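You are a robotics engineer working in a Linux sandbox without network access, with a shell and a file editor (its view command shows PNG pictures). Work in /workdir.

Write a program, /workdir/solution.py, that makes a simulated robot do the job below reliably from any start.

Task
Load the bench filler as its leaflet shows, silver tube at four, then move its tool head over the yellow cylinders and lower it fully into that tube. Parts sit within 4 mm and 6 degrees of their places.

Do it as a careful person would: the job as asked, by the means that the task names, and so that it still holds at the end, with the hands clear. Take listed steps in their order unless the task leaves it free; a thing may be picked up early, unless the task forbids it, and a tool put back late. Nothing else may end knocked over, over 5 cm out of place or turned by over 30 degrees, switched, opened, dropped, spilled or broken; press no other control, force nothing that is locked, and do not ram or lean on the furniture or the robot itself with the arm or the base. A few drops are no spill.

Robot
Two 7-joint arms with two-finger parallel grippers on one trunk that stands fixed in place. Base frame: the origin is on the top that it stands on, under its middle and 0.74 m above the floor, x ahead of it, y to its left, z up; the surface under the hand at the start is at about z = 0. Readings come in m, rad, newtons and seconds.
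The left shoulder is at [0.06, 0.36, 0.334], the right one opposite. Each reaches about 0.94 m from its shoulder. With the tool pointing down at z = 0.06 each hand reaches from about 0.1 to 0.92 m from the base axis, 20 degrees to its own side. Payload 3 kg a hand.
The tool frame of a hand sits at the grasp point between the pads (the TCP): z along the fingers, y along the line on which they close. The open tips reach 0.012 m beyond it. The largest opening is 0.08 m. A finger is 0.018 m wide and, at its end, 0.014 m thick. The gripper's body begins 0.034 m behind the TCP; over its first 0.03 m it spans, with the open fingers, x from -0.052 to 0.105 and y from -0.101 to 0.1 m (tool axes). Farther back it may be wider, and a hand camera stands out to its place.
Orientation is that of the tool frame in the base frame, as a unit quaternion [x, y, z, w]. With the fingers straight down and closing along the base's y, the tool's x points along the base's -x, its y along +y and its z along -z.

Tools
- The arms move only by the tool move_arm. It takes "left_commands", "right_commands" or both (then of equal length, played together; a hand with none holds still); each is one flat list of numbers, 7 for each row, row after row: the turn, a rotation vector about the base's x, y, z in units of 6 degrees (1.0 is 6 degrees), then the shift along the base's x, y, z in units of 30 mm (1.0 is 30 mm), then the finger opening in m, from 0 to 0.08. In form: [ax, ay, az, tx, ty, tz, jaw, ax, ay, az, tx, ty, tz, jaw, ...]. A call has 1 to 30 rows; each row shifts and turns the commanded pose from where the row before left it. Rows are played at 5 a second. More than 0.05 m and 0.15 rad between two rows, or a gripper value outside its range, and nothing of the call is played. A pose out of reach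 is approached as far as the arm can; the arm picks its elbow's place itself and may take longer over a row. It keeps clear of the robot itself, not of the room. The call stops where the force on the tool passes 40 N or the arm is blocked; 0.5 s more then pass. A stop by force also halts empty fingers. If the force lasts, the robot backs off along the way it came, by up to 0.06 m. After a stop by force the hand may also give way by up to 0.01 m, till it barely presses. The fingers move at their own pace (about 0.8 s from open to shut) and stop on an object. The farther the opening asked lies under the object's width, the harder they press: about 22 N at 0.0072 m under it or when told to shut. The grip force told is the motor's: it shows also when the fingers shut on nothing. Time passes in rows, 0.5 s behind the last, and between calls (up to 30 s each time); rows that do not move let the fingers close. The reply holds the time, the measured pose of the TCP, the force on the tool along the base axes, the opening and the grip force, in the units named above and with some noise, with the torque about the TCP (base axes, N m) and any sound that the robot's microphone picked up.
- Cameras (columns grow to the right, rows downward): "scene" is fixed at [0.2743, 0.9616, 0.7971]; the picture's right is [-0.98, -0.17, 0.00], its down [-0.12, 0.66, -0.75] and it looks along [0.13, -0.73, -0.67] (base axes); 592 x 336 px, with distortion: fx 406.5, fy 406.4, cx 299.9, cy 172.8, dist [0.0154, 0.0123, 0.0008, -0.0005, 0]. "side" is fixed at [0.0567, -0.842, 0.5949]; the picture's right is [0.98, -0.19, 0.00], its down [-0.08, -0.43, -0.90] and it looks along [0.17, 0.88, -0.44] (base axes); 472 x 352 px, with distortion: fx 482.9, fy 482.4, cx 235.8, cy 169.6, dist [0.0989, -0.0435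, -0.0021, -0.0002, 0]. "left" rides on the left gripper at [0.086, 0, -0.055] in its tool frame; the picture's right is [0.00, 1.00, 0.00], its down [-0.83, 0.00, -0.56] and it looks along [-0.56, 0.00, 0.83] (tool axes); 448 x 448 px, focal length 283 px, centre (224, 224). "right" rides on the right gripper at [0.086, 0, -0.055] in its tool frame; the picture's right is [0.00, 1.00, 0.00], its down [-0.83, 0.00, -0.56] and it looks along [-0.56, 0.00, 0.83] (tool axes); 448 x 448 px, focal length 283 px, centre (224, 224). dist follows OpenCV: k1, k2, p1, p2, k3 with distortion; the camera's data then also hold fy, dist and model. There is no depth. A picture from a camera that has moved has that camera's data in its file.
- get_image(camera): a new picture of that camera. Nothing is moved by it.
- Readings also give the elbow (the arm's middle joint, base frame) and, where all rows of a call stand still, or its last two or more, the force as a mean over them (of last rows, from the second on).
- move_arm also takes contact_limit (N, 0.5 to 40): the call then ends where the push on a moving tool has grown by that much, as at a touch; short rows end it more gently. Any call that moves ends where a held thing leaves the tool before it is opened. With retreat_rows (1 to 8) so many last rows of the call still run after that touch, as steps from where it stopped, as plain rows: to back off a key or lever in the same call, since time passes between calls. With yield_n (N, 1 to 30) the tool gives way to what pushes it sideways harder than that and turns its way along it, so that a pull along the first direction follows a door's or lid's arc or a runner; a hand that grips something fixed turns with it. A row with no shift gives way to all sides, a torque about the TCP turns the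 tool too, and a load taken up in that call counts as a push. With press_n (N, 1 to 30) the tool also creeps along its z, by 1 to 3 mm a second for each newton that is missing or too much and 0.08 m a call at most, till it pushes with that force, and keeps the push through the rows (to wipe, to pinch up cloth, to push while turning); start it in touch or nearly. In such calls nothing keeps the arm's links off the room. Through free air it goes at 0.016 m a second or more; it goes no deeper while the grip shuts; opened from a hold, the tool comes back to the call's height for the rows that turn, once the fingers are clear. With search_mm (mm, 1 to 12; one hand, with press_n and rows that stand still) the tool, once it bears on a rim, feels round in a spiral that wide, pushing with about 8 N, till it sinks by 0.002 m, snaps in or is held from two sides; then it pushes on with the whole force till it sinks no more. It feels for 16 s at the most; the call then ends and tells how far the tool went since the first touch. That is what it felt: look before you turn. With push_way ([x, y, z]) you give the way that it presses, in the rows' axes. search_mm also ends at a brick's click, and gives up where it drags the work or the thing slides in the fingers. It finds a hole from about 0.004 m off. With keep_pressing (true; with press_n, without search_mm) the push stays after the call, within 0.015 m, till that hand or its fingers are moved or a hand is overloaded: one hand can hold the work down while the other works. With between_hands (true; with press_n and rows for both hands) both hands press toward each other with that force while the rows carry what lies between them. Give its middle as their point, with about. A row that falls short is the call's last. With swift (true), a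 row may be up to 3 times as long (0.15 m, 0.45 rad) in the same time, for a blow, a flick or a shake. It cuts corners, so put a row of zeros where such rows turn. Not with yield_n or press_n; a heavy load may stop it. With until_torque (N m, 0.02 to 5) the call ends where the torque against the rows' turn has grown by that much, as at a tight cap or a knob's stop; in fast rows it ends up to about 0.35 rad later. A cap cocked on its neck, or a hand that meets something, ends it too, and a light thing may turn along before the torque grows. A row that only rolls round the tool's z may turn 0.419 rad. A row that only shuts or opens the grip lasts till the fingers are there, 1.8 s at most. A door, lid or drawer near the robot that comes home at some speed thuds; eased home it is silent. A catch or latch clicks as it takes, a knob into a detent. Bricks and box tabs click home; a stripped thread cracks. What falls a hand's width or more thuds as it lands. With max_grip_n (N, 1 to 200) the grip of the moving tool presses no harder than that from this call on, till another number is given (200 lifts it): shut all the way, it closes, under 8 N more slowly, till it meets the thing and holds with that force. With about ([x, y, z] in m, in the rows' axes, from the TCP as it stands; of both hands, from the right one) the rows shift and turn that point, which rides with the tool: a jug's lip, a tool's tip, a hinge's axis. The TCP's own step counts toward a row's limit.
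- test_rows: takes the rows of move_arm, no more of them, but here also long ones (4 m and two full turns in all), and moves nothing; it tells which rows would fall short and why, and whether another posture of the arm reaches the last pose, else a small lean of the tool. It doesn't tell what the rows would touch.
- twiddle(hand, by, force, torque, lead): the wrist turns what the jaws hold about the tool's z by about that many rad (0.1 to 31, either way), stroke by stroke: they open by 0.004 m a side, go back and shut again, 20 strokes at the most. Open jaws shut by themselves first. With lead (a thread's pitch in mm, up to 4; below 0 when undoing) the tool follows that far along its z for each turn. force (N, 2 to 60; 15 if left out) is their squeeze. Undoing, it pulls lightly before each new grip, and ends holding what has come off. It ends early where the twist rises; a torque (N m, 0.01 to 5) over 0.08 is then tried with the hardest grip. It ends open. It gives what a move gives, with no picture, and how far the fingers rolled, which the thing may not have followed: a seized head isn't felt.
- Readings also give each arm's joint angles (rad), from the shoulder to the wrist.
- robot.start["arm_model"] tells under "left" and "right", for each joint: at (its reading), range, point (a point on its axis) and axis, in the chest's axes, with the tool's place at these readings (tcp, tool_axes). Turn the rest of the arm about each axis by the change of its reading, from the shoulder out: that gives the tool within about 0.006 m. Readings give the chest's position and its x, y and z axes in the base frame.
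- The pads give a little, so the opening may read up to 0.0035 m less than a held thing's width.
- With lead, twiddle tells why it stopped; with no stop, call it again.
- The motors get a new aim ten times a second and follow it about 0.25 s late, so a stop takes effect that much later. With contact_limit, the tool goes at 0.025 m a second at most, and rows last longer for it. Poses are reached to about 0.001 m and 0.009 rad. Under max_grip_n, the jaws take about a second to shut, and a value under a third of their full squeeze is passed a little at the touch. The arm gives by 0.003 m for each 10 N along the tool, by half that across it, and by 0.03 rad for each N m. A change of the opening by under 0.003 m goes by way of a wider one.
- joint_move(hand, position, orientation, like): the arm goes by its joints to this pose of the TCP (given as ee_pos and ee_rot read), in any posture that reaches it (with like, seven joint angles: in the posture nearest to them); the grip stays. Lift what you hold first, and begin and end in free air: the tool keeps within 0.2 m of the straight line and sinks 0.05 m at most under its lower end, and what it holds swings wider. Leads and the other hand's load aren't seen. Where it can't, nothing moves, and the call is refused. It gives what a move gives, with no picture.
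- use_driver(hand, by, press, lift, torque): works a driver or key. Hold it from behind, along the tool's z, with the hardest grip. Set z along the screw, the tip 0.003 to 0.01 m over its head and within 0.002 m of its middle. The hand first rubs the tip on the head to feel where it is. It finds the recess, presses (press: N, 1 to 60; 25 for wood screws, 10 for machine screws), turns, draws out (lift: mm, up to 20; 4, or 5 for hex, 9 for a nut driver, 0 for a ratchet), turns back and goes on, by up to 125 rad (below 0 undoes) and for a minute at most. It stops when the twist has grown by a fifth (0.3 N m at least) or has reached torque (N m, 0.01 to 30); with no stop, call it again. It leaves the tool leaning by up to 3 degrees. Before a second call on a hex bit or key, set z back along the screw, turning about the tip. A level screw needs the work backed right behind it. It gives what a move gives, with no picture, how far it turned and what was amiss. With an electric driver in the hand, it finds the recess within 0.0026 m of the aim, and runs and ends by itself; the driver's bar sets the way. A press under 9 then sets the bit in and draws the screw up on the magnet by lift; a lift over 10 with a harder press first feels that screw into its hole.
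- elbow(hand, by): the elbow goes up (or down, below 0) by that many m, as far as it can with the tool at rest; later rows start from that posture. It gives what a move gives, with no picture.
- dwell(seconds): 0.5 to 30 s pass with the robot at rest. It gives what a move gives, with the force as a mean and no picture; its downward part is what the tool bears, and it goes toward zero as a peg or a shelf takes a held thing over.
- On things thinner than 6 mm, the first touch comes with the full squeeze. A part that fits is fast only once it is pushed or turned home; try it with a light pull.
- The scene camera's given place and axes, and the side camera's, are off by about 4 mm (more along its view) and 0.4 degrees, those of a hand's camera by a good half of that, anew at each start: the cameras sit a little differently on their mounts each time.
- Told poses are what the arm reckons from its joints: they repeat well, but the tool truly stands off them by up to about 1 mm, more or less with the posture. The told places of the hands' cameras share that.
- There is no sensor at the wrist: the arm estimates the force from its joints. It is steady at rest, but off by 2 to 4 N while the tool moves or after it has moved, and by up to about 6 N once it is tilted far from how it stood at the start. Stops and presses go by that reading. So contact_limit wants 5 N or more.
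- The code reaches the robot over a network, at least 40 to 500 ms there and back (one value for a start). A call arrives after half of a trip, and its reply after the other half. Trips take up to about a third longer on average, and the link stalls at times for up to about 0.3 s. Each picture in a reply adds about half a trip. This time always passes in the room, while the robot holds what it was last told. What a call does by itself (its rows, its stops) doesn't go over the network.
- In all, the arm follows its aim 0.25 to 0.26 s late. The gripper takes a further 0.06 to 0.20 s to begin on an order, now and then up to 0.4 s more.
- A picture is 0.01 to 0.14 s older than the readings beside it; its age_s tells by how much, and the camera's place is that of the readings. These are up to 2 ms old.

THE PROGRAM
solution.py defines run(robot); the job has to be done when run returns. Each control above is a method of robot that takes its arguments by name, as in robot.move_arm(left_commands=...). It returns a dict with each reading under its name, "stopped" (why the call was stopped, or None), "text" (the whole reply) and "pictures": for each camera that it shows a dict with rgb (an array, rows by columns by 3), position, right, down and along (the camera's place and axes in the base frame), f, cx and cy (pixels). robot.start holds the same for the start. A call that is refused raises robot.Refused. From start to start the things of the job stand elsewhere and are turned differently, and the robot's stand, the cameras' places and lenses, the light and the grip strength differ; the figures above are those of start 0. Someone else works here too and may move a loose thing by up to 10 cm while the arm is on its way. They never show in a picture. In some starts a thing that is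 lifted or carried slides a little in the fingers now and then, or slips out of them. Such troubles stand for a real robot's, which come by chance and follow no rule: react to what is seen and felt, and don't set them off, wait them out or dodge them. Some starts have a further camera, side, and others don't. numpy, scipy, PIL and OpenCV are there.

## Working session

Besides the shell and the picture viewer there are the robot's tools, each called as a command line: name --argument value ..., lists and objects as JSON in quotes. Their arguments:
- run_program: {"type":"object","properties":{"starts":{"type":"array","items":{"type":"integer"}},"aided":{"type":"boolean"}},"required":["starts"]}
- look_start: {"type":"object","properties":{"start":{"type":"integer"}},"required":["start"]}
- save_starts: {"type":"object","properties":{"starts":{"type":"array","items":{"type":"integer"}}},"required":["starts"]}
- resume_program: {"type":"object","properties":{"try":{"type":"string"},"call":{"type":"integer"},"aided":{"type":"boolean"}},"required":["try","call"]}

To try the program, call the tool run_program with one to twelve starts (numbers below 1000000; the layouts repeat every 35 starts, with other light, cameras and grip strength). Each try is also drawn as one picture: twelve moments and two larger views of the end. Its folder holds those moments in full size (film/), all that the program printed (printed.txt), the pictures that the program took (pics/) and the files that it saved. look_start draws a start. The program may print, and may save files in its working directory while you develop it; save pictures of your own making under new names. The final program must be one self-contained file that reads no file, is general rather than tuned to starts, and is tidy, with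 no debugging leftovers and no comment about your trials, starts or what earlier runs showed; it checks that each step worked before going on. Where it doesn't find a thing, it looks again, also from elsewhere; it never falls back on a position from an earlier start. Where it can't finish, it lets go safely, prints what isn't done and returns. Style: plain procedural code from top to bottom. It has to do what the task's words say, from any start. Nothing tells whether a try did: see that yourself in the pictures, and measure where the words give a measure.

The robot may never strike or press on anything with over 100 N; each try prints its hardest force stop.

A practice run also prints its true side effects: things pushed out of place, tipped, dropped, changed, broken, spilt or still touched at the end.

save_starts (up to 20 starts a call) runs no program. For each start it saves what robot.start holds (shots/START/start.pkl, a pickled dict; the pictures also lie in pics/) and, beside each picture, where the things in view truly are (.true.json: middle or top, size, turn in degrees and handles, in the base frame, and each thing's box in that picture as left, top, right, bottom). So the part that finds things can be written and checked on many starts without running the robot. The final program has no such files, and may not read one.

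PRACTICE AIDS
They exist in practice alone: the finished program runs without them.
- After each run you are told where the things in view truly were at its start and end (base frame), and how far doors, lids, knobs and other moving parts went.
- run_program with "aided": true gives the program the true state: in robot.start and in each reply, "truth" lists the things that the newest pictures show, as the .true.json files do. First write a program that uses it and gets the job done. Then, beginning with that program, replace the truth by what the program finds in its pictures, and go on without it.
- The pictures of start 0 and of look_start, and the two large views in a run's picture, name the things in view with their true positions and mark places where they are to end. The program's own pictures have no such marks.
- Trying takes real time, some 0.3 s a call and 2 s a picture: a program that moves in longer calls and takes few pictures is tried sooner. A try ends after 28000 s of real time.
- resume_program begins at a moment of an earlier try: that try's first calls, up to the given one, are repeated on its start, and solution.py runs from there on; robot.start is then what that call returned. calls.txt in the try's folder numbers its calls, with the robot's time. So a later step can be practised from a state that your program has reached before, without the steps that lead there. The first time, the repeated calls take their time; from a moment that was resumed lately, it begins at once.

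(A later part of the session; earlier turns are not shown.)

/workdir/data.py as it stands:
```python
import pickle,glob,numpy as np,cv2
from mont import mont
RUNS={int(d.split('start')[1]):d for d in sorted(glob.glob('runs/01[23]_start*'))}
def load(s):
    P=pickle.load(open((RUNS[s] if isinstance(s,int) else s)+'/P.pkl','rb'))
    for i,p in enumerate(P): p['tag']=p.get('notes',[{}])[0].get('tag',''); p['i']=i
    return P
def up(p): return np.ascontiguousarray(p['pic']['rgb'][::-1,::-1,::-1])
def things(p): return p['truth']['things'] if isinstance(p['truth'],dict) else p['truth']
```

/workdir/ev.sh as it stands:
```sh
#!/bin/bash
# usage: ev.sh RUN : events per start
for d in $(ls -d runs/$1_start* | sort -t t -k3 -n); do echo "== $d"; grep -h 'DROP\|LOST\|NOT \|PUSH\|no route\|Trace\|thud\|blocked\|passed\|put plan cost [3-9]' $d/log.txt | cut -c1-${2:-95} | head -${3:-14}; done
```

run_program --starts '[2,5,15,16,17,18,19,20,21,22]' --aided true

```text
start 2: the program ran to its end; ended at 600 s after 408 calls; force stops 0; side effects: none; picture: runs/022_start2/film.png
truly, at the start (base frame, m): small yellow cylinder middle [0.224, -0.049, 0.035], turned -133.0 degrees; short black tube middle [0.239, 0.57, 0.063], turned -90.0 degrees; small yellow cylinder middle [0.257, -0.149, 0.035], turned -101.0 degrees; short black tube middle [0.471, 0.57, 0.063], turned -90.0 degrees; small yellow cylinder middle [0.376, -0.099, 0.035], turned -92.0 degrees; short black tube middle [0.355, 0.57, 0.063], turned -90.0 degrees; small yellow cylinder middle [0.358, -0.207, 0.035], turned 54.0 degrees; short silver tube middle [0.297, 0.57, 0.063], turned -90.0 degrees; small yellow cylinder middle [0.455, -0.057, 0.035], turned 93.0 degrees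; short black tube middle [0.413, 0.57, 0.063], turned -90.0 degrees; hose chart middle [0.624, -0.54, 0.133], turned -90.0 degrees; filler leaflet middle [0.614, 0.02, 0.133], turned -90.0 degrees; yellow hose plug middle [0.375, -0.37, 0.008], turned -90.0 degrees; blue hose plug middle [0.375, -0.43, 0.008], turned -90.0 degrees; yellow hose plug middle [0.375, -0.29, 0.008], turned -90.0 degrees; blue hose plug middle [0.375, -0.51, 0.008], turned -90.0 degrees
truly, at the end (base frame, m): small yellow cylinder middle [0.36, 0.347, 0.051], turned 0.0 degrees; short black tube middle [0.36, 0.346, 0.086], turned -176.0 degrees; small yellow cylinder middle [0.36, 0.118, 0.051], turned 90.0 degrees; short black tube middle [0.359, 0.271, 0.086], turned -165.0 degrees; small yellow cylinder middle [0.36, 0.27, 0.051], turned 0.0 degrees; short black tube middle [0.36, 0.043, 0.086], turned -162.0 degrees; small yellow cylinder middle [0.359, 0.043, 0.051], turned 180.0 degrees; short silver tube middle [0.36, 0.119, 0.086], turned -149.0 degrees; small yellow cylinder middle [0.36, 0.194, 0.051], turned 90.0 degrees; short black tube middle [0.36, 0.195, 0.086], turned -180.0 degrees
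truly, parts that move: filler tool head slides from 0 (shut) to 40 (open) mm: 0 at the start, 0 to 40 on the way, 40 at the end; filler carriage slides from 0 (shut) to 407 (open) mm: 0 at the start, 0 to 331.8 on the way, 331.3 at the end
Done: the filler is loaded and its head is down in the silver tube.

start 5: the program ran to its end; ended at 1271 s after 648 calls; force stops 0; side effects: none; picture: runs/022_start5/film.png
truly, at the start (base frame, m): small yellow cylinder middle [0.177, -0.038, 0.035], turned 56.0 degrees; short black tube middle [0.239, 0.57, 0.063], turned -90.0 degrees; small yellow cylinder middle [0.205, -0.126, 0.035], turned -97.0 degrees; short black tube middle [0.471, 0.57, 0.063], turned -90.0 degrees; small yellow cylinder middle [0.418, -0.107, 0.035], turned 170.0 degrees; short black tube middle [0.355, 0.57, 0.063], turned -90.0 degrees; small yellow cylinder middle [0.303, -0.238, 0.035], turned -71.0 degrees; short silver tube middle [0.297, 0.57, 0.063], turned -90.0 degrees; small yellow cylinder middle [0.437, -0.186, 0.035], turned 3.0 degrees; short black tube middle [0.413, 0.57, 0.063], turned -90.0 degrees; hose chart middle [0.624, -0.54, 0.133], turned -90.0 degrees; filler leaflet middle [0.59, 0.089, 0.133], turned -94.0 degrees; yellow hose plug middle [0.375, -0.37, 0.008], turned -90.0 degrees; blue hose plug middle [0.375, -0.43, 0.008], turned -90.0 degrees; yellow hose plug middle [0.375, -0.29, 0.008], turned -90.0 degrees; blue hose plug middle [0.375, -0.51, 0.008], turned -90.0 degrees
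truly, at the end (base frame, m): small yellow cylinder middle [0.361, 0.347, 0.051], turned 180.0 degrees; short black tube middle [0.36, 0.27, 0.086], turned -150.0 degrees; small yellow cylinder middle [0.361, 0.195, 0.051], turned 0.0 degrees; short black tube middle [0.361, 0.195, 0.086], turned -150.0 degrees; small yellow cylinder middle [0.36, 0.271, 0.051], turned -90.0 degrees; short black tube middle [0.361, 0.346, 0.086], turned 176.0 degrees; small yellow cylinder middle [0.36, 0.043, 0.051], turned 0.0 degrees; short silver tube middle [0.542, 0.405, 0.013], turned -13.0 degrees; small yellow cylinder middle [0.36, 0.118, 0.051], turned 90.0 degrees; short black tube middle [0.36, 0.043, 0.086], turned 135.0 degrees; filler tool head middle [0.361, 0.45, 0.249], slid to 0.0 (shut 0.0, open 0.04); filler carriage middle [0.415, 0.45, 0.182], slid to 0.0 (shut 0.0, open 0.407)
truly, parts that move: filler tool head slides from 0 (shut) to 40 (open) mm: 0 at the start, 0 to 0 on the way, 0 at the end; filler carriage slides from 0 (shut) to 407 (open) mm: 0 at the start, 0 to 0 on the way, 0 at the end
Not done: setting the tubes into the holders; sliding the head to four; lowering the head into the silver tube

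start 15: the program ran to its end; ended at 622 s after 414 calls; force stops 0; side effects: none; picture: runs/022_start15/film.png
truly, at the start (base frame, m): small yellow cylinder middle [0.223, 0.071, 0.035], turned 178.0 degrees; short black tube middle [0.239, 0.62, 0.063], turned -90.0 degrees; small yellow cylinder middle [0.142, -0.104, 0.035], turned -17.0 degrees; short black tube middle [0.471, 0.62, 0.063], turned -90.0 degrees; small yellow cylinder middle [0.257, -0.04, 0.035], turned -128.0 degrees; short black tube middle [0.355, 0.62, 0.063], turned -90.0 degrees; small yellow cylinder middle [0.341, -0.151, 0.035], turned 3.0 degrees; short silver tube middle [0.297, 0.62, 0.063], turned -90.0 degrees; small yellow cylinder middle [0.371, -0.057, 0.035], turned -89.0 degrees; short black tube middle [0.413, 0.62, 0.063], turned -90.0 degrees; filler leaflet middle [0.607, 0.097, 0.133], turned -87.0 degrees; filler carriage middle [0.415, 0.5, 0.182], slid to 0.0 (shut 0.0, open 0.407); filler tool head middle [0.361, 0.5, 0.249], slid to 0.0 (shut 0.0, open 0.04); hose chart middle [0.624, -0.49, 0.133], turned -90.0 degrees; yellow hose plug middle [0.375, -0.24, 0.008], turned -90.0 degrees; yellow hose plug middle [0.375, -0.32, 0.008], turned -90.0 degrees
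truly, at the end (base frame, m): small yellow cylinder middle [0.359, 0.32, 0.051], turned -90.0 degrees; short black tube middle [0.36, 0.397, 0.086], turned 125.0 degrees; small yellow cylinder middle [0.36, 0.093, 0.051], turned 0.0 degrees; short black tube middle [0.359, 0.32, 0.086], turned -120.0 degrees; small yellow cylinder middle [0.36, 0.244, 0.051], turned 0.0 degrees; short black tube middle [0.36, 0.093, 0.086], turned 105.0 degrees; small yellow cylinder middle [0.359, 0.169, 0.051], turned 90.0 degrees; short silver tube middle [0.359, 0.169, 0.086], turned -168.0 degrees; small yellow cylinder middle [0.359, 0.397, 0.051], turned 90.0 degrees; short black tube middle [0.359, 0.244, 0.086], turned -180.0 degrees
truly, parts that move: filler carriage slides from 0 (shut) to 407 (open) mm: 0 at the start, 0 to 331.3 on the way, 330.7 at the end; filler tool head slides from 0 (shut) to 40 (open) mm: 0 at the start, 0 to 40 on the way, 40 at the end
Done: the filler is loaded and its head is down in the silver tube.

start 16: the program ran to its end; ended at 658 s after 386 calls; force stops 0; side effects: none; picture: runs/022_start16/film.png
truly, at the start (base frame, m): small yellow cylinder middle [0.201, 0.04, 0.035], turned -165.0 degrees; short black tube middle [0.239, 0.57, 0.063], turned -90.0 degrees; small yellow cylinder middle [0.254, -0.101, 0.035], turned 19.0 degrees; short black tube middle [0.471, 0.57, 0.063], turned -90.0 degrees; small yellow cylinder middle [0.353, -0.08, 0.035], turned -75.0 degrees; short black tube middle [0.355, 0.57, 0.063], turned -90.0 degrees; small yellow cylinder middle [0.344, -0.214, 0.035], turned 37.0 degrees; short silver tube middle [0.297, 0.57, 0.063], turned -90.0 degrees; small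 yellow cylinder middle [0.442, -0.114, 0.035], turned -58.0 degrees; short black tube middle [0.413, 0.57, 0.063], turned -90.0 degrees; filler carriage middle [0.415, 0.45, 0.182], slid to 0.0 (shut 0.0, open 0.407); filler tool head middle [0.361, 0.45, 0.249], slid to 0.0 (shut 0.0, open 0.04); yellow hose plug middle [0.375, -0.29, 0.008], turned -90.0 degrees; yellow hose plug middle [0.375, -0.37, 0.008], turned -90.0 degrees; blue hose plug middle [0.375, -0.43, 0.008], turned -90.0 degrees; filler leaflet middle [0.615, 0.022, 0.133], turned -89.0 degrees
truly, at the end (base frame, m): small yellow cylinder middle [0.36, 0.347, 0.051], turned -90.0 degrees; short black tube middle [0.36, 0.347, 0.086], turned -180.0 degrees; small yellow cylinder middle [0.359, 0.195, 0.051], turned 180.0 degrees; short black tube middle [0.359, 0.271, 0.086], turned -150.0 degrees; small yellow cylinder middle [0.359, 0.271, 0.051], turned 90.0 degrees; short black tube middle [0.361, 0.044, 0.086], turned -165.0 degrees; small yellow cylinder middle [0.36, 0.044, 0.051], turned 90.0 degrees; short silver tube middle [0.361, 0.119, 0.086], turned -135.0 degrees; small yellow cylinder middle [0.36, 0.119, 0.051], turned -90.0 degrees; short black tube middle [0.36, 0.195, 0.086], turned 135.0 degrees
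truly, parts that move: filler carriage slides from 0 (shut) to 407 (open) mm: 0 at the start, 0 to 331.3 on the way, 331.3 at the end; filler tool head slides from 0 (shut) to 40 (open) mm: 0 at the start, 0 to 40 on the way, 40 at the end
Done: the filler is loaded and its head is down in the silver tube.

start 17: the program ran to its end; ended at 914 s after 560 calls; force stops 1, the hardest at 40 N; side effects: none; picture: runs/022_start17/film.png
truly, at the start (base frame, m): small yellow cylinder middle [0.088, 0.059, 0.035], turned 18.0 degrees; short black tube middle [0.239, 0.62, 0.063], turned -90.0 degrees; small yellow cylinder middle [0.192, -0.084, 0.035], turned 108.0 degrees; short black tube middle [0.471, 0.62, 0.063], turned -90.0 degrees; small yellow cylinder middle [0.289, -0.05, 0.035], turned 44.0 degrees; short black tube middle [0.355, 0.62, 0.063], turned -90.0 degrees; small yellow cylinder middle [0.397, -0.162, 0.035], turned 153.0 degrees; short silver tube middle [0.297, 0.62, 0.063], turned -90.0 degrees; small yellow cylinder middle [0.39, -0.03, 0.035], turned -105.0 degrees; short black tube middle [0.413, 0.62, 0.063], turned -90.0 degrees; filler tool head middle [0.361, 0.5, 0.249], slid to 0.0 (shut 0.0, open 0.04); filler carriage middle [0.415, 0.5, 0.182], slid to 0.0 (shut 0.0, open 0.407); filler leaflet middle [0.585, 0.042, 0.133], turned -93.0 degrees; hose chart middle [0.624, -0.49, 0.133], turned -90.0 degrees
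truly, at the end (base frame, m): small yellow cylinder middle [0.36, 0.092, 0.051], turned 180.0 degrees; short black tube middle [0.36, 0.397, 0.086], turned 165.0 degrees; small yellow cylinder middle [0.359, 0.244, 0.051], turned -179.0 degrees; short black tube middle [0.359, 0.321, 0.086], turned -98.0 degrees; small yellow cylinder middle [0.36, 0.397, 0.051], turned -90.0 degrees; short black tube middle [0.36, 0.092, 0.086], turned 86.0 degrees; small yellow cylinder middle [0.36, 0.168, 0.051], turned -180.0 degrees; short silver tube middle [0.359, 0.168, 0.086], turned -150.0 degrees; small yellow cylinder middle [0.359, 0.321, 0.051], turned -90.0 degrees; short black tube middle [0.359, 0.244, 0.086], turned -180.0 degrees
truly, parts that move: filler tool head slides from 0 (shut) to 40 (open) mm: 0 at the start, 0 to 40 on the way, 40 at the end; filler carriage slides from 0 (shut) to 407 (open) mm: 0 at the start, 0 to 331.9 on the way, 330.8 at the end
Done: the filler is loaded and its head is down in the silver tube.

start 18: the program ran to its end; ended at 1804 s after 853 calls; force stops 0; side effects: bf tube2 on the floor; picture: runs/022_start18/film.png
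truly, at the start (base frame, m): small yellow cylinder middle [0.059, 0.135, 0.035], turned -105.0 degrees; short black tube middle [0.239, 0.67, 0.063], turned -90.0 degrees; small yellow cylinder middle [0.16, -0.123, 0.035], turned -99.0 degrees; short black tube middle [0.471, 0.67, 0.063], turned -90.0 degrees; small yellow cylinder middle [0.237, 0.075, 0.035], turned 21.0 degrees; short black tube middle [0.355, 0.67, 0.063], turned -90.0 degrees; small yellow cylinder middle [0.252, -0.013, 0.035], turned 92.0 degrees; short silver tube middle [0.297, 0.67, 0.063], turned -90.0 degrees; small yellow cylinder middle [0.384, -0.013, 0.035], turned -137.0 degrees; short black tube middle [0.413, 0.67, 0.063], turned -90.0 degrees; filler tool head middle [0.361, 0.55, 0.249], slid to 0.0 (shut 0.0, open 0.04); filler carriage middle [0.415, 0.55, 0.182], slid to 0.0 (shut 0.0, open 0.407); filler leaflet middle [0.598, 0.129, 0.133], turned -88.0 degrees; yellow hose plug middle [0.375, -0.19, 0.008], turned -90.0 degrees; yellow hose plug middle [0.375, -0.27, 0.008], turned -90.0 degrees
truly, at the end (base frame, m): small yellow cylinder middle [0.36, 0.22, 0.051], turned -180.0 degrees; short black tube middle [0.361, 0.447, 0.086], turned -120.0 degrees; small yellow cylinder middle [0.359, 0.143, 0.051], turned -90.0 degrees; short black tube middle [0.359, 0.371, 0.086], turned -135.0 degrees; small yellow cylinder middle [0.36, 0.371, 0.051], turned 0.0 degrees; short black tube middle [-0.595, 0.14, -0.727], turned 88.0 degrees; small yellow cylinder middle [0.359, 0.294, 0.051], turned 180.0 degrees; short silver tube middle [0.36, 0.221, 0.086], turned 148.0 degrees; small yellow cylinder middle [0.36, 0.447, 0.051], turned 0.0 degrees; short black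 tube middle [0.36, 0.295, 0.086], turned 174.0 degrees; filler tool head middle [0.361, 0.55, 0.249], slid to 0.0 (shut 0.0, open 0.04); filler carriage middle [0.415, 0.55, 0.182], slid to 0.0 (shut 0.0, open 0.407)
truly, parts that move: filler tool head slides from 0 (shut) to 40 (open) mm: 0 at the start, 0 to 0 on the way, 0 at the end; filler carriage slides from 0 (shut) to 407 (open) mm: 0 at the start, 0 to 0 on the way, 0 at the end
Not done: setting the tubes into the holders; sliding the head to four; lowering the head into the silver tube

start 19: the program ran to its end; ended at 663 s after 428 calls; force stops 0; side effects: none; picture: runs/022_start19/film.png
truly, at the start (base frame, m): small yellow cylinder middle [0.165, -0.025, 0.035], turned 156.0 degrees; short black tube middle [0.239, 0.57, 0.063], turned -90.0 degrees; small yellow cylinder middle [0.236, -0.14, 0.035], turned -46.0 degrees; short black tube middle [0.471, 0.57, 0.063], turned -90.0 degrees; small yellow cylinder middle [0.252, 0.001, 0.035], turned 81.0 degrees; short black tube middle [0.355, 0.57, 0.063], turned -90.0 degrees; small yellow cylinder middle [0.285, -0.234, 0.035], turned -54.0 degrees; short silver tube middle [0.297, 0.57, 0.063], turned -90.0 degrees; small yellow cylinder middle [0.458, -0.069, 0.035], turned 5.0 degrees; short black tube middle [0.413, 0.57, 0.063], turned -90.0 degrees; hose chart middle [0.624, -0.54, 0.133], turned -90.0 degrees; filler leaflet middle [0.614, 0.02, 0.133], turned -90.0 degrees; filler carriage middle [0.415, 0.45, 0.182], slid to 0.0 (shut 0.0, open 0.407); filler tool head middle [0.361, 0.45, 0.249], slid to 0.0 (shut 0.0, open 0.04); yellow hose plug middle [0.375, -0.37, 0.008], turned -90.0 degrees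; blue hose plug middle [0.375, -0.43, 0.008], turned -90.0 degrees
truly, at the end (base frame, m): small yellow cylinder middle [0.36, 0.195, 0.051], turned -180.0 degrees; short black tube middle [0.359, 0.271, 0.086], turned -150.0 degrees; small yellow cylinder middle [0.359, 0.118, 0.051], turned 90.0 degrees; short black tube middle [0.361, 0.196, 0.086], turned -151.0 degrees; small yellow cylinder middle [0.36, 0.347, 0.051], turned -90.0 degrees; short black tube middle [0.469, 0.003, 0.013], turned 3.0 degrees; small yellow cylinder middle [0.36, 0.042, 0.051], turned 0.0 degrees; short silver tube middle [0.36, 0.118, 0.086], turned -133.0 degrees; small yellow cylinder middle [0.36, 0.271, 0.051], turned 180.0 degrees; short black tube middle [0.36, 0.042, 0.086], turned 136.0 degrees; filler tool head middle [0.361, 0.45, 0.249], slid to 0.0 (shut 0.0, open 0.04); filler carriage middle [0.415, 0.45, 0.182], slid to 0.0 (shut 0.0, open 0.407)
truly, parts that move: filler carriage slides from 0 (shut) to 407 (open) mm: 0 at the start, 0 to 0 on the way, 0 at the end; filler tool head slides from 0 (shut) to 40 (open) mm: 0 at the start, 0 to 0 on the way, 0 at the end
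Not done: setting the tubes into the holders; sliding the head to four; lowering the head into the silver tube

start 20: the program ran to its end; ended at 837 s after 490 calls; force stops 0; side effects: none; picture: runs/022_start20/film.png
truly, at the start (base frame, m): small yellow cylinder middle [0.182, -0.059, 0.035], turned 69.0 degrees; short black tube middle [0.239, 0.57, 0.063], turned -90.0 degrees; small yellow cylinder middle [0.229, -0.151, 0.035], turned -143.0 degrees; short black tube middle [0.471, 0.57, 0.063], turned -90.0 degrees; small yellow cylinder middle [0.227, 0.042, 0.035], turned -77.0 degrees; short black tube middle [0.355, 0.57, 0.063], turned -90.0 degrees; small yellow cylinder middle [0.342, -0.17, 0.035], turned -116.0 degrees; short silver tube middle [0.297, 0.57, 0.063], turned -90.0 degrees; small yellow cylinder middle [0.426, -0.072, 0.035], turned -97.0 degrees; short black tube middle [0.413, 0.57, 0.063], turned -90.0 degrees; filler carriage middle [0.415, 0.45, 0.182], slid to 0.0 (shut 0.0, open 0.407); filler tool head middle [0.361, 0.45, 0.249], slid to 0.0 (shut 0.0, open 0.04); hose chart middle [0.624, -0.54, 0.133], turned -90.0 degrees; yellow hose plug middle [0.375, -0.29, 0.008], turned -90.0 degrees; filler leaflet middle [0.612, -0.004, 0.133], turned -90.0 degrees; yellow hose plug middle [0.375, -0.37, 0.008], turned -90.0 degrees
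truly, at the end (base frame, m): small yellow cylinder middle [0.36, 0.196, 0.051], turned -180.0 degrees; short black tube middle [0.488, 0.414, 0.013], turned 156.0 degrees; small yellow cylinder middle [0.36, 0.043, 0.051], turned -90.0 degrees; short black tube middle [0.36, 0.347, 0.086], turned -169.0 degrees; small yellow cylinder middle [0.36, 0.347, 0.051], turned 0.0 degrees; short black tube middle [0.361, 0.043, 0.086], turned -165.0 degrees; small yellow cylinder middle [0.36, 0.119, 0.051], turned 0.0 degrees; short silver tube middle [0.36, 0.119, 0.086], turned -150.0 degrees; small yellow cylinder middle [0.36, 0.271, 0.051], turned -90.0 degrees; short black tube middle [0.359, 0.195, 0.086], turned 135.0 degrees; filler tool head middle [0.361, 0.45, 0.249], slid to 0.0 (shut 0.0, open 0.04); filler carriage middle [0.415, 0.45, 0.182], slid to 0.0 (shut 0.0, open 0.407)
truly, parts that move: filler carriage slides from 0 (shut) to 407 (open) mm: 0 at the start, 0 to 0 on the way, 0 at the end; filler tool head slides from 0 (shut) to 40 (open) mm: 0 at the start, 0 to 0 on the way, 0 at the end
Not done: setting the tubes into the holders; sliding the head to four; lowering the head into the silver tube

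start 21: the program ran to its end; ended at 781 s after 390 calls; force stops 0; side effects: none; picture: runs/022_start21/film.png
truly, at the start (base frame, m): small yellow cylinder middle [0.171, 0.033, 0.035], turned 134.0 degrees; short black tube middle [0.239, 0.57, 0.063], turned -90.0 degrees; small yellow cylinder middle [0.112, -0.109, 0.035], turned 103.0 degrees; short black tube middle [0.471, 0.57, 0.063], turned -90.0 degrees; small yellow cylinder middle [0.287, -0.076, 0.035], turned 33.0 degrees; short black tube middle [0.355, 0.57, 0.063], turned -90.0 degrees; small yellow cylinder middle [0.273, -0.161, 0.035], turned -1.0 degrees; short silver tube middle [0.297, 0.57, 0.063], turned -90.0 degrees; small yellow cylinder middle [0.466, -0.165, 0.035], turned 159.0 degrees; short black tube middle [0.413, 0.57, 0.063], turned -90.0 degrees; filler tool head middle [0.361, 0.45, 0.249], slid to 0.0 (shut 0.0, open 0.04); filler carriage middle [0.415, 0.45, 0.182], slid to 0.0 (shut 0.0, open 0.407); yellow hose plug middle [0.375, -0.29, 0.008], turned -90.0 degrees; yellow hose plug middle [0.375, -0.37, 0.008], turned -90.0 degrees; hose chart middle [0.624, -0.54, 0.133], turned -90.0 degrees; blue hose plug middle [0.375, -0.43, 0.008], turned -90.0 degrees
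truly, at the end (base frame, m): small yellow cylinder middle [0.36, 0.347, 0.051], turned -90.0 degrees; short black tube middle [0.359, 0.272, 0.086], turned -150.0 degrees; small yellow cylinder middle [0.36, 0.042, 0.051], turned 180.0 degrees; short black tube middle [0.359, 0.195, 0.086], turned -147.0 degrees; small yellow cylinder middle [0.36, 0.271, 0.051], turned 180.0 degrees; short black tube middle [0.473, 0.19, 0.013], turned 0.0 degrees; small yellow cylinder middle [0.36, 0.195, 0.051], turned -180.0 degrees; short silver tube middle [0.484, 0.918, 0.013], turned -99.0 degrees; small yellow cylinder middle [0.359, 0.118, 0.051], turned -180.0 degrees; short black tube middle [0.36, 0.042, 0.086], turned 135.0 degrees; filler tool head middle [0.361, 0.45, 0.249], slid to 0.0 (shut 0.0, open 0.04); filler carriage middle [0.415, 0.45, 0.182], slid to 0.0 (shut 0.0, open 0.407)
truly, parts that move: filler tool head slides from 0 (shut) to 40 (open) mm: 0 at the start, 0 to 0 on the way, 0 at the end; filler carriage slides from 0 (shut) to 407 (open) mm: 0 at the start, 0 to 0 on the way, 0 at the end
Not done: setting the tubes into the holders; sliding the head to four; lowering the head into the silver tube

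start 22: the program ran to its end; ended at 571 s after 397 calls; force stops 0; side effects: none; picture: runs/022_start22/film.png
truly, at the start (base frame, m): small yellow cylinder middle [0.177, -0.022, 0.035], turned -57.0 degrees; short black tube middle [0.239, 0.57, 0.063], turned -90.0 degrees; small yellow cylinder middle [0.249, -0.219, 0.035], turned -13.0 degrees; short black tube middle [0.471, 0.57, 0.063], turned -90.0 degrees; small yellow cylinder middle [0.298, -0.113, 0.035], turned -87.0 degrees; short black tube middle [0.355, 0.57, 0.063], turned -90.0 degrees; small yellow cylinder middle [0.393, -0.196, 0.035], turned -107.0 degrees; short silver tube middle [0.297, 0.57, 0.063], turned -90.0 degrees; small yellow cylinder middle [0.434, -0.079, 0.035], turned -76.0 degrees; short black tube middle [0.413, 0.57, 0.063], turned -90.0 degrees; filler carriage middle [0.415, 0.45, 0.182], slid to 0.0 (shut 0.0, open 0.407); filler tool head middle [0.361, 0.45, 0.249], slid to 0.0 (shut 0.0, open 0.04); hose chart middle [0.624, -0.54, 0.133], turned -90.0 degrees; yellow hose plug middle [0.375, -0.37, 0.008], turned -90.0 degrees; yellow hose plug middle [0.375, -0.29, 0.008], turned -90.0 degrees; blue hose plug middle [0.375, -0.43, 0.008], turned -90.0 degrees
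truly, at the end (base frame, m): small yellow cylinder middle [0.359, 0.27, 0.051], turned 0.0 degrees; short black tube middle [0.36, 0.347, 0.086], turned 165.0 degrees; small yellow cylinder middle [0.359, 0.044, 0.051], turned 0.0 degrees; short black tube middle [0.36, 0.27, 0.086], turned -150.0 degrees; small yellow cylinder middle [0.359, 0.194, 0.051], turned 0.0 degrees; short black tube middle [0.36, 0.044, 0.086], turned -150.0 degrees; small yellow cylinder middle [0.359, 0.118, 0.051], turned 0.0 degrees; short silver tube middle [0.359, 0.119, 0.086], turned -150.0 degrees; small yellow cylinder middle [0.359, 0.347, 0.051], turned -90.0 degrees; short black tube middle [0.359, 0.194, 0.086], turned 135.0 degrees
truly, parts that move: filler carriage slides from 0 (shut) to 407 (open) mm: 0 at the start, 0 to 331.1 on the way, 331.1 at the end; filler tool head slides from 0 (shut) to 40 (open) mm: 0 at the start, 0 to 40 on the way, 40 at the end
Done: the filler is loaded and its head is down in the silver tube.
```

```bash
cd /workdir; ./ev.sh 022 80 8 | grep -v TEXT
```

```text
== runs/022_start2
[312 442 p45] LOST tube [0.4799 0.347  0.1289] 0.0201
== runs/022_start5
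[48 68 p10] LOST holder [ 0.1776 -0.0374  0.1082] 0.0
[89 118 p16] LOST holder [ 0.419  -0.1064  0.1074] 0.0
[225 300 p36] LOST tube [0.5315 0.4813 0.1273] 0.0
[286 391 p42] LOST tube [0.4799 0.3484 0.1289] 0.0053
[357 495 p51] PUSH tube left cost 2.63 [0.4982 0.4697 0.0305] [-0.36 -0.22 -0.91
[394 598 p59] PUSH tube left cost 1.35 [0.538  0.5769 0.031 ] [ 0.  0. -1.] [ 0.
[404 636 p60] PUSH tube left cost 1.16 [0.6319 0.4752 0.0305] [ 0.36  0.22 -0.91
[415 674 p61] PUSH tube left cost 2.12 [0.5179 0.495  0.0303] [-0.25 -0.43 -0.87
== runs/022_start15
[344 497 p47] LOST tube [0.239  0.6196 0.1493] 0.0
== runs/022_start16
== runs/022_start17
[105 157 p16] LOST holder [0.0889 0.0592 0.108 ] 0.0
[343 590 p58] LOST tube [ 0.34   -0.0626  0.1908] 0.0
[461 756 p72] LOST tube [0.5303 0.4437 0.1271] 0.0
== runs/022_start18
[191 294 p29] LOST tube [0.3537 0.7212 0.1823] 0.0
[403 705 p67] PUSH tube left cost 0.79 [0.3811 0.189  0.1109] [-0.49  0.12 -0.87
[646 1302 p130] PUSH tube right cost 8.30 [-0.0693 -0.3636  0.0753] [ 0.8   0.17
[648 1314 p130] no route right [-0.634 -0.347 -0.052  1.899 -0.016  1.592  0.016
[648 1314 p130] PUSH tube right cost 7.76 [-0.0693 -0.3636  0.0753] [ 0.8   0.17
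== runs/022_start19
[204 294 p32] LOST tube [0.479  0.0481 0.128 ] 0.0
[243 380 p40] LOST tube [0.4121 0.5704 0.1488] 0.0
[341 526 p52] LOST tube [0.471  0.5701 0.1488] 0.0
== runs/022_start20
[307 443 p45] LOST tube [0.531  0.5445 0.1288] 0.0035
[327 476 p48] LOST tube [0.5302 0.3941 0.1299] 0.0
[353 515 p50] LOST tube [0.4534 0.2694 0.23  ] 0.0
[414 665 p63] PUSH tube left cost 6.68 [0.203  0.0553 0.0216] [ 0.  0. -1.] [ 0.
[432 714 p65] LOST tube [ 0.2575 -0.0427  0.117 ] 0.0
== runs/022_start21
[198 339 p32] LOST tube [0.4799 0.1969 0.1277] 0.0
[254 446 p38] LOST tube [0.4141 0.6195 0.1291] 0.0
== runs/022_start22
[122 162 p21] LOST holder [ 0.3929 -0.1964  0.1081] 0.0
```

```bash
cd /workdir; ls; wc -l src/*.py; ls runs | tail -30; python tr.py '022*' | head -150
```

```text
data.py
dev.py
ed.py
ev.sh
geo.py
lib0.py
m1.py
m2.py
mk.sh
mont.py
p1.py
p2.py
p3.py
p4.py
p5.py
p6.py
p7.py
pics
runs
shots
sim.py
solution.py
src
start0
sum18.sh
t1.py
t10.py
t11.py
t12.py
t13.py
t14.py
t15.py
t16.py
t17.py
t18.py
t19.py
t2.py
t20.py
t21.py
t22.py
t23.py
t24.py
t25.py
t26.py
t27.py
t28.py
t3.py
t4.py
t5.py
t6.py
t7.py
t8.py
t9.py
t_disc.py
t_held.py
t_lie.py
t_map.py
t_plan.py
t_route.py
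tab.py
tab2.py
tr.py
v
   114 src/a_head.py
   274 src/b_kin.py
   226 src/c_move.py
   191 src/d_plan.py
    48 src/dbg.py
   271 src/e_see.py
    68 src/exp1.py
    57 src/exp2.py
   108 src/exp3.py
    26 src/exp4.py
    17 src/exp5.py
    18 src/exp6.py
    25 src/exp7.py
   405 src/f_find.py
   470 src/g_main.py
  2318 total
017_start5
018_start10
018_start2
018_start4
018_start5
018_start6
018_start7
018_start8
018_start9
019_start0
019_start1
019_start3
019_start6
020_start11
020_start12
020_start14
020_start6
021_start1
021_start11
021_start3
022_start15
022_start16
022_start17
022_start18
022_start19
022_start2
022_start20
022_start21
022_start22
022_start5
== runs/022_start15 CARRYl2[36,62,11]>[36,9,3]; CARRYl1[30,62,11]>[36,17,3]; CARRYl1[41,62,11]>[36,24,3]; CARRYl1[47,62,11]>[36,32,3]; CARRYl2[24,62,11]>[36,40,3]; LOST@344
== runs/022_start16 CARRYl2[36,57,11]>[36,4,3]; CARRYl1[30,57,11]>[36,12,3]; CARRYl1[41,57,11]>[36,19,3]; CARRYl1[47,57,11]>[36,27,3]; CARRYl2[24,57,11]>[36,35,3]
== runs/022_start17 LOST@105; CARRYl2[36,62,11]>[36,9,3]; FORCE joint_m@218; p33 at [38,8,19] t44; p34 at [38,8,18] t47; p36 at [36,9,10] t90; CARRYl2[33,11,11]>[36,9,3]; CARRYl0[34,-6,10]>[36,9,3]; p57 at [34,-6,6] t0; LOST@343; CARRYl1[30,62,11]>[36,17,3]; CARRYl1[41,62,11]>[36,24,3]; CARRYl1[47,62,11]>[36,32,3]; LOST@461; CARRYl1[53,51,10]>[36,32,3]; p73 at [53,51,6] t0; CARRYl2[24,62,11]>[36,40,3]
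== runs/022_start18 CARRYl2[35,67,11]>[36,14,3]; LOST@191; p30 at [37,84,1] t90; CARRYl1[37,88,2]>[36,14,3]; p53 at [35,17,19] t45; p54 at [35,17,16] t45; CARRYl1[41,67,11]>[36,30,3]; p55 at [35,18,10] t90; CARRYl1[47,67,11]>[36,37,3]; CARRYl2[24,67,11]>[36,45,3]; PUSHl1[38,19][-7,-2]; p68 at [-60,14,-73] t90; CARRYl1[30,67,11]>[36,22,3]; PUSHr8[-7,-36][-5,5]; no route@648
== runs/022_start19 CARRYl2[36,57,11]>[36,4,3]; LOST@204; p33 at [47,0,1] t90; CARRYl1[41,57,11]>[36,4,3]; LOST@243; CARRYl1[30,57,11]>[36,12,3]; CARRYl1[47,57,11]>[36,19,3]; LOST@341; CARRYl1[24,57,11]>[36,27,3]
== runs/022_start2 CARRYl2[36,57,11]>[36,4,3]; CARRYl1[30,57,11]>[36,12,3]; CARRYl1[41,57,11]>[36,20,3]; CARRYl1[47,57,11]>[36,27,3]; LOST@312; p46 at [48,35,6] t0; CARRYl1[48,35,10]>[36,27,3]; CARRYl2[24,57,11]>[36,35,3]
== runs/022_start20 CARRYl2[36,57,11]>[36,4,3]; CARRYl1[30,57,11]>[36,12,3]; CARRYl1[41,57,11]>[36,19,3]; CARRYl1[47,57,11]>[36,27,3]; LOST@307; p46 at [53,56,6] t0; CARRYl1[53,56,10]>[36,27,3]; LOST@327; CARRYl1[24,57,11]>[36,27,3]; p49 at [55,38,1] t90; LOST@353; p51 at [49,41,1] t90; p51 at [59,40,1] t90; CARRYl3[59,39,2]>[20,4,1]; p61 at [23,0,11] t90; p62 at [23,0,8] t90; PUSHl7[20,6][3,-6]; p63 at [24,0,1] t90; CARRYl1[26,-4,2]>[36,35,3]; LOST@432; CARRYl2[-35,30,2]>[36,35,3]
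== runs/022_start21 CARRYl2[36,57,11]>[36,4,3]; LOST@198; CARRYl1[41,57,11]>[36,4,3]; p33 at [47,19,1] t90; CARRYl1[30,57,11]>[36,12,3]; LOST@254; p39 at [48,92,1] t90; CARRYl1[47,57,11]>[36,20,3]; CARRYl1[24,57,11]>[36,27,3]
== runs/022_start22 LOST@122; CARRYl2[35,57,11]>[36,4,3]; CARRYl1[30,57,11]>[36,12,3]; CARRYl1[41,57,11]>[36,20,3]; CARRYl1[47,57,11]>[36,27,3]; CARRYl2[24,57,11]>[36,35,3]
== runs/022_start5 LOST@48; LOST@89; CARRYl2[36,57,11]>[36,4,3]; LOST@225; CARRYl1[41,57,11]>[36,4,3]; p37 at [52,49,1] t90; CARRYl1[30,57,11]>[36,12,3]; LOST@286; CARRYl1[47,57,11]>[36,20,3]; p43 at [50,39,1] t90; CARRYl1[24,57,11]>[36,27,3]; PUSHl3[50,47][6,4]; p52 at [58,51,1] t90; PUSHl1[54,58][4,-6]; PUSHl1[63,48][-6,-4]; p60 at [61,46,1] t90; PUSHl2[52,50][4,-6]; p61 at [55,43,1] t90; p62 at [59,37,1] t90; CARRYl3[57,40,2]>[20,5,1]; p71 at [23,0,11] t90; p72 at [23,0,8] t90; CARRYr4[25,-4,2]>[36,35,3]; p73 at [23,0,1] t90; p75 at [36,35,18] t7; PUSHl5[48,37][5,5]; p92 at [54,40,1] t90
```

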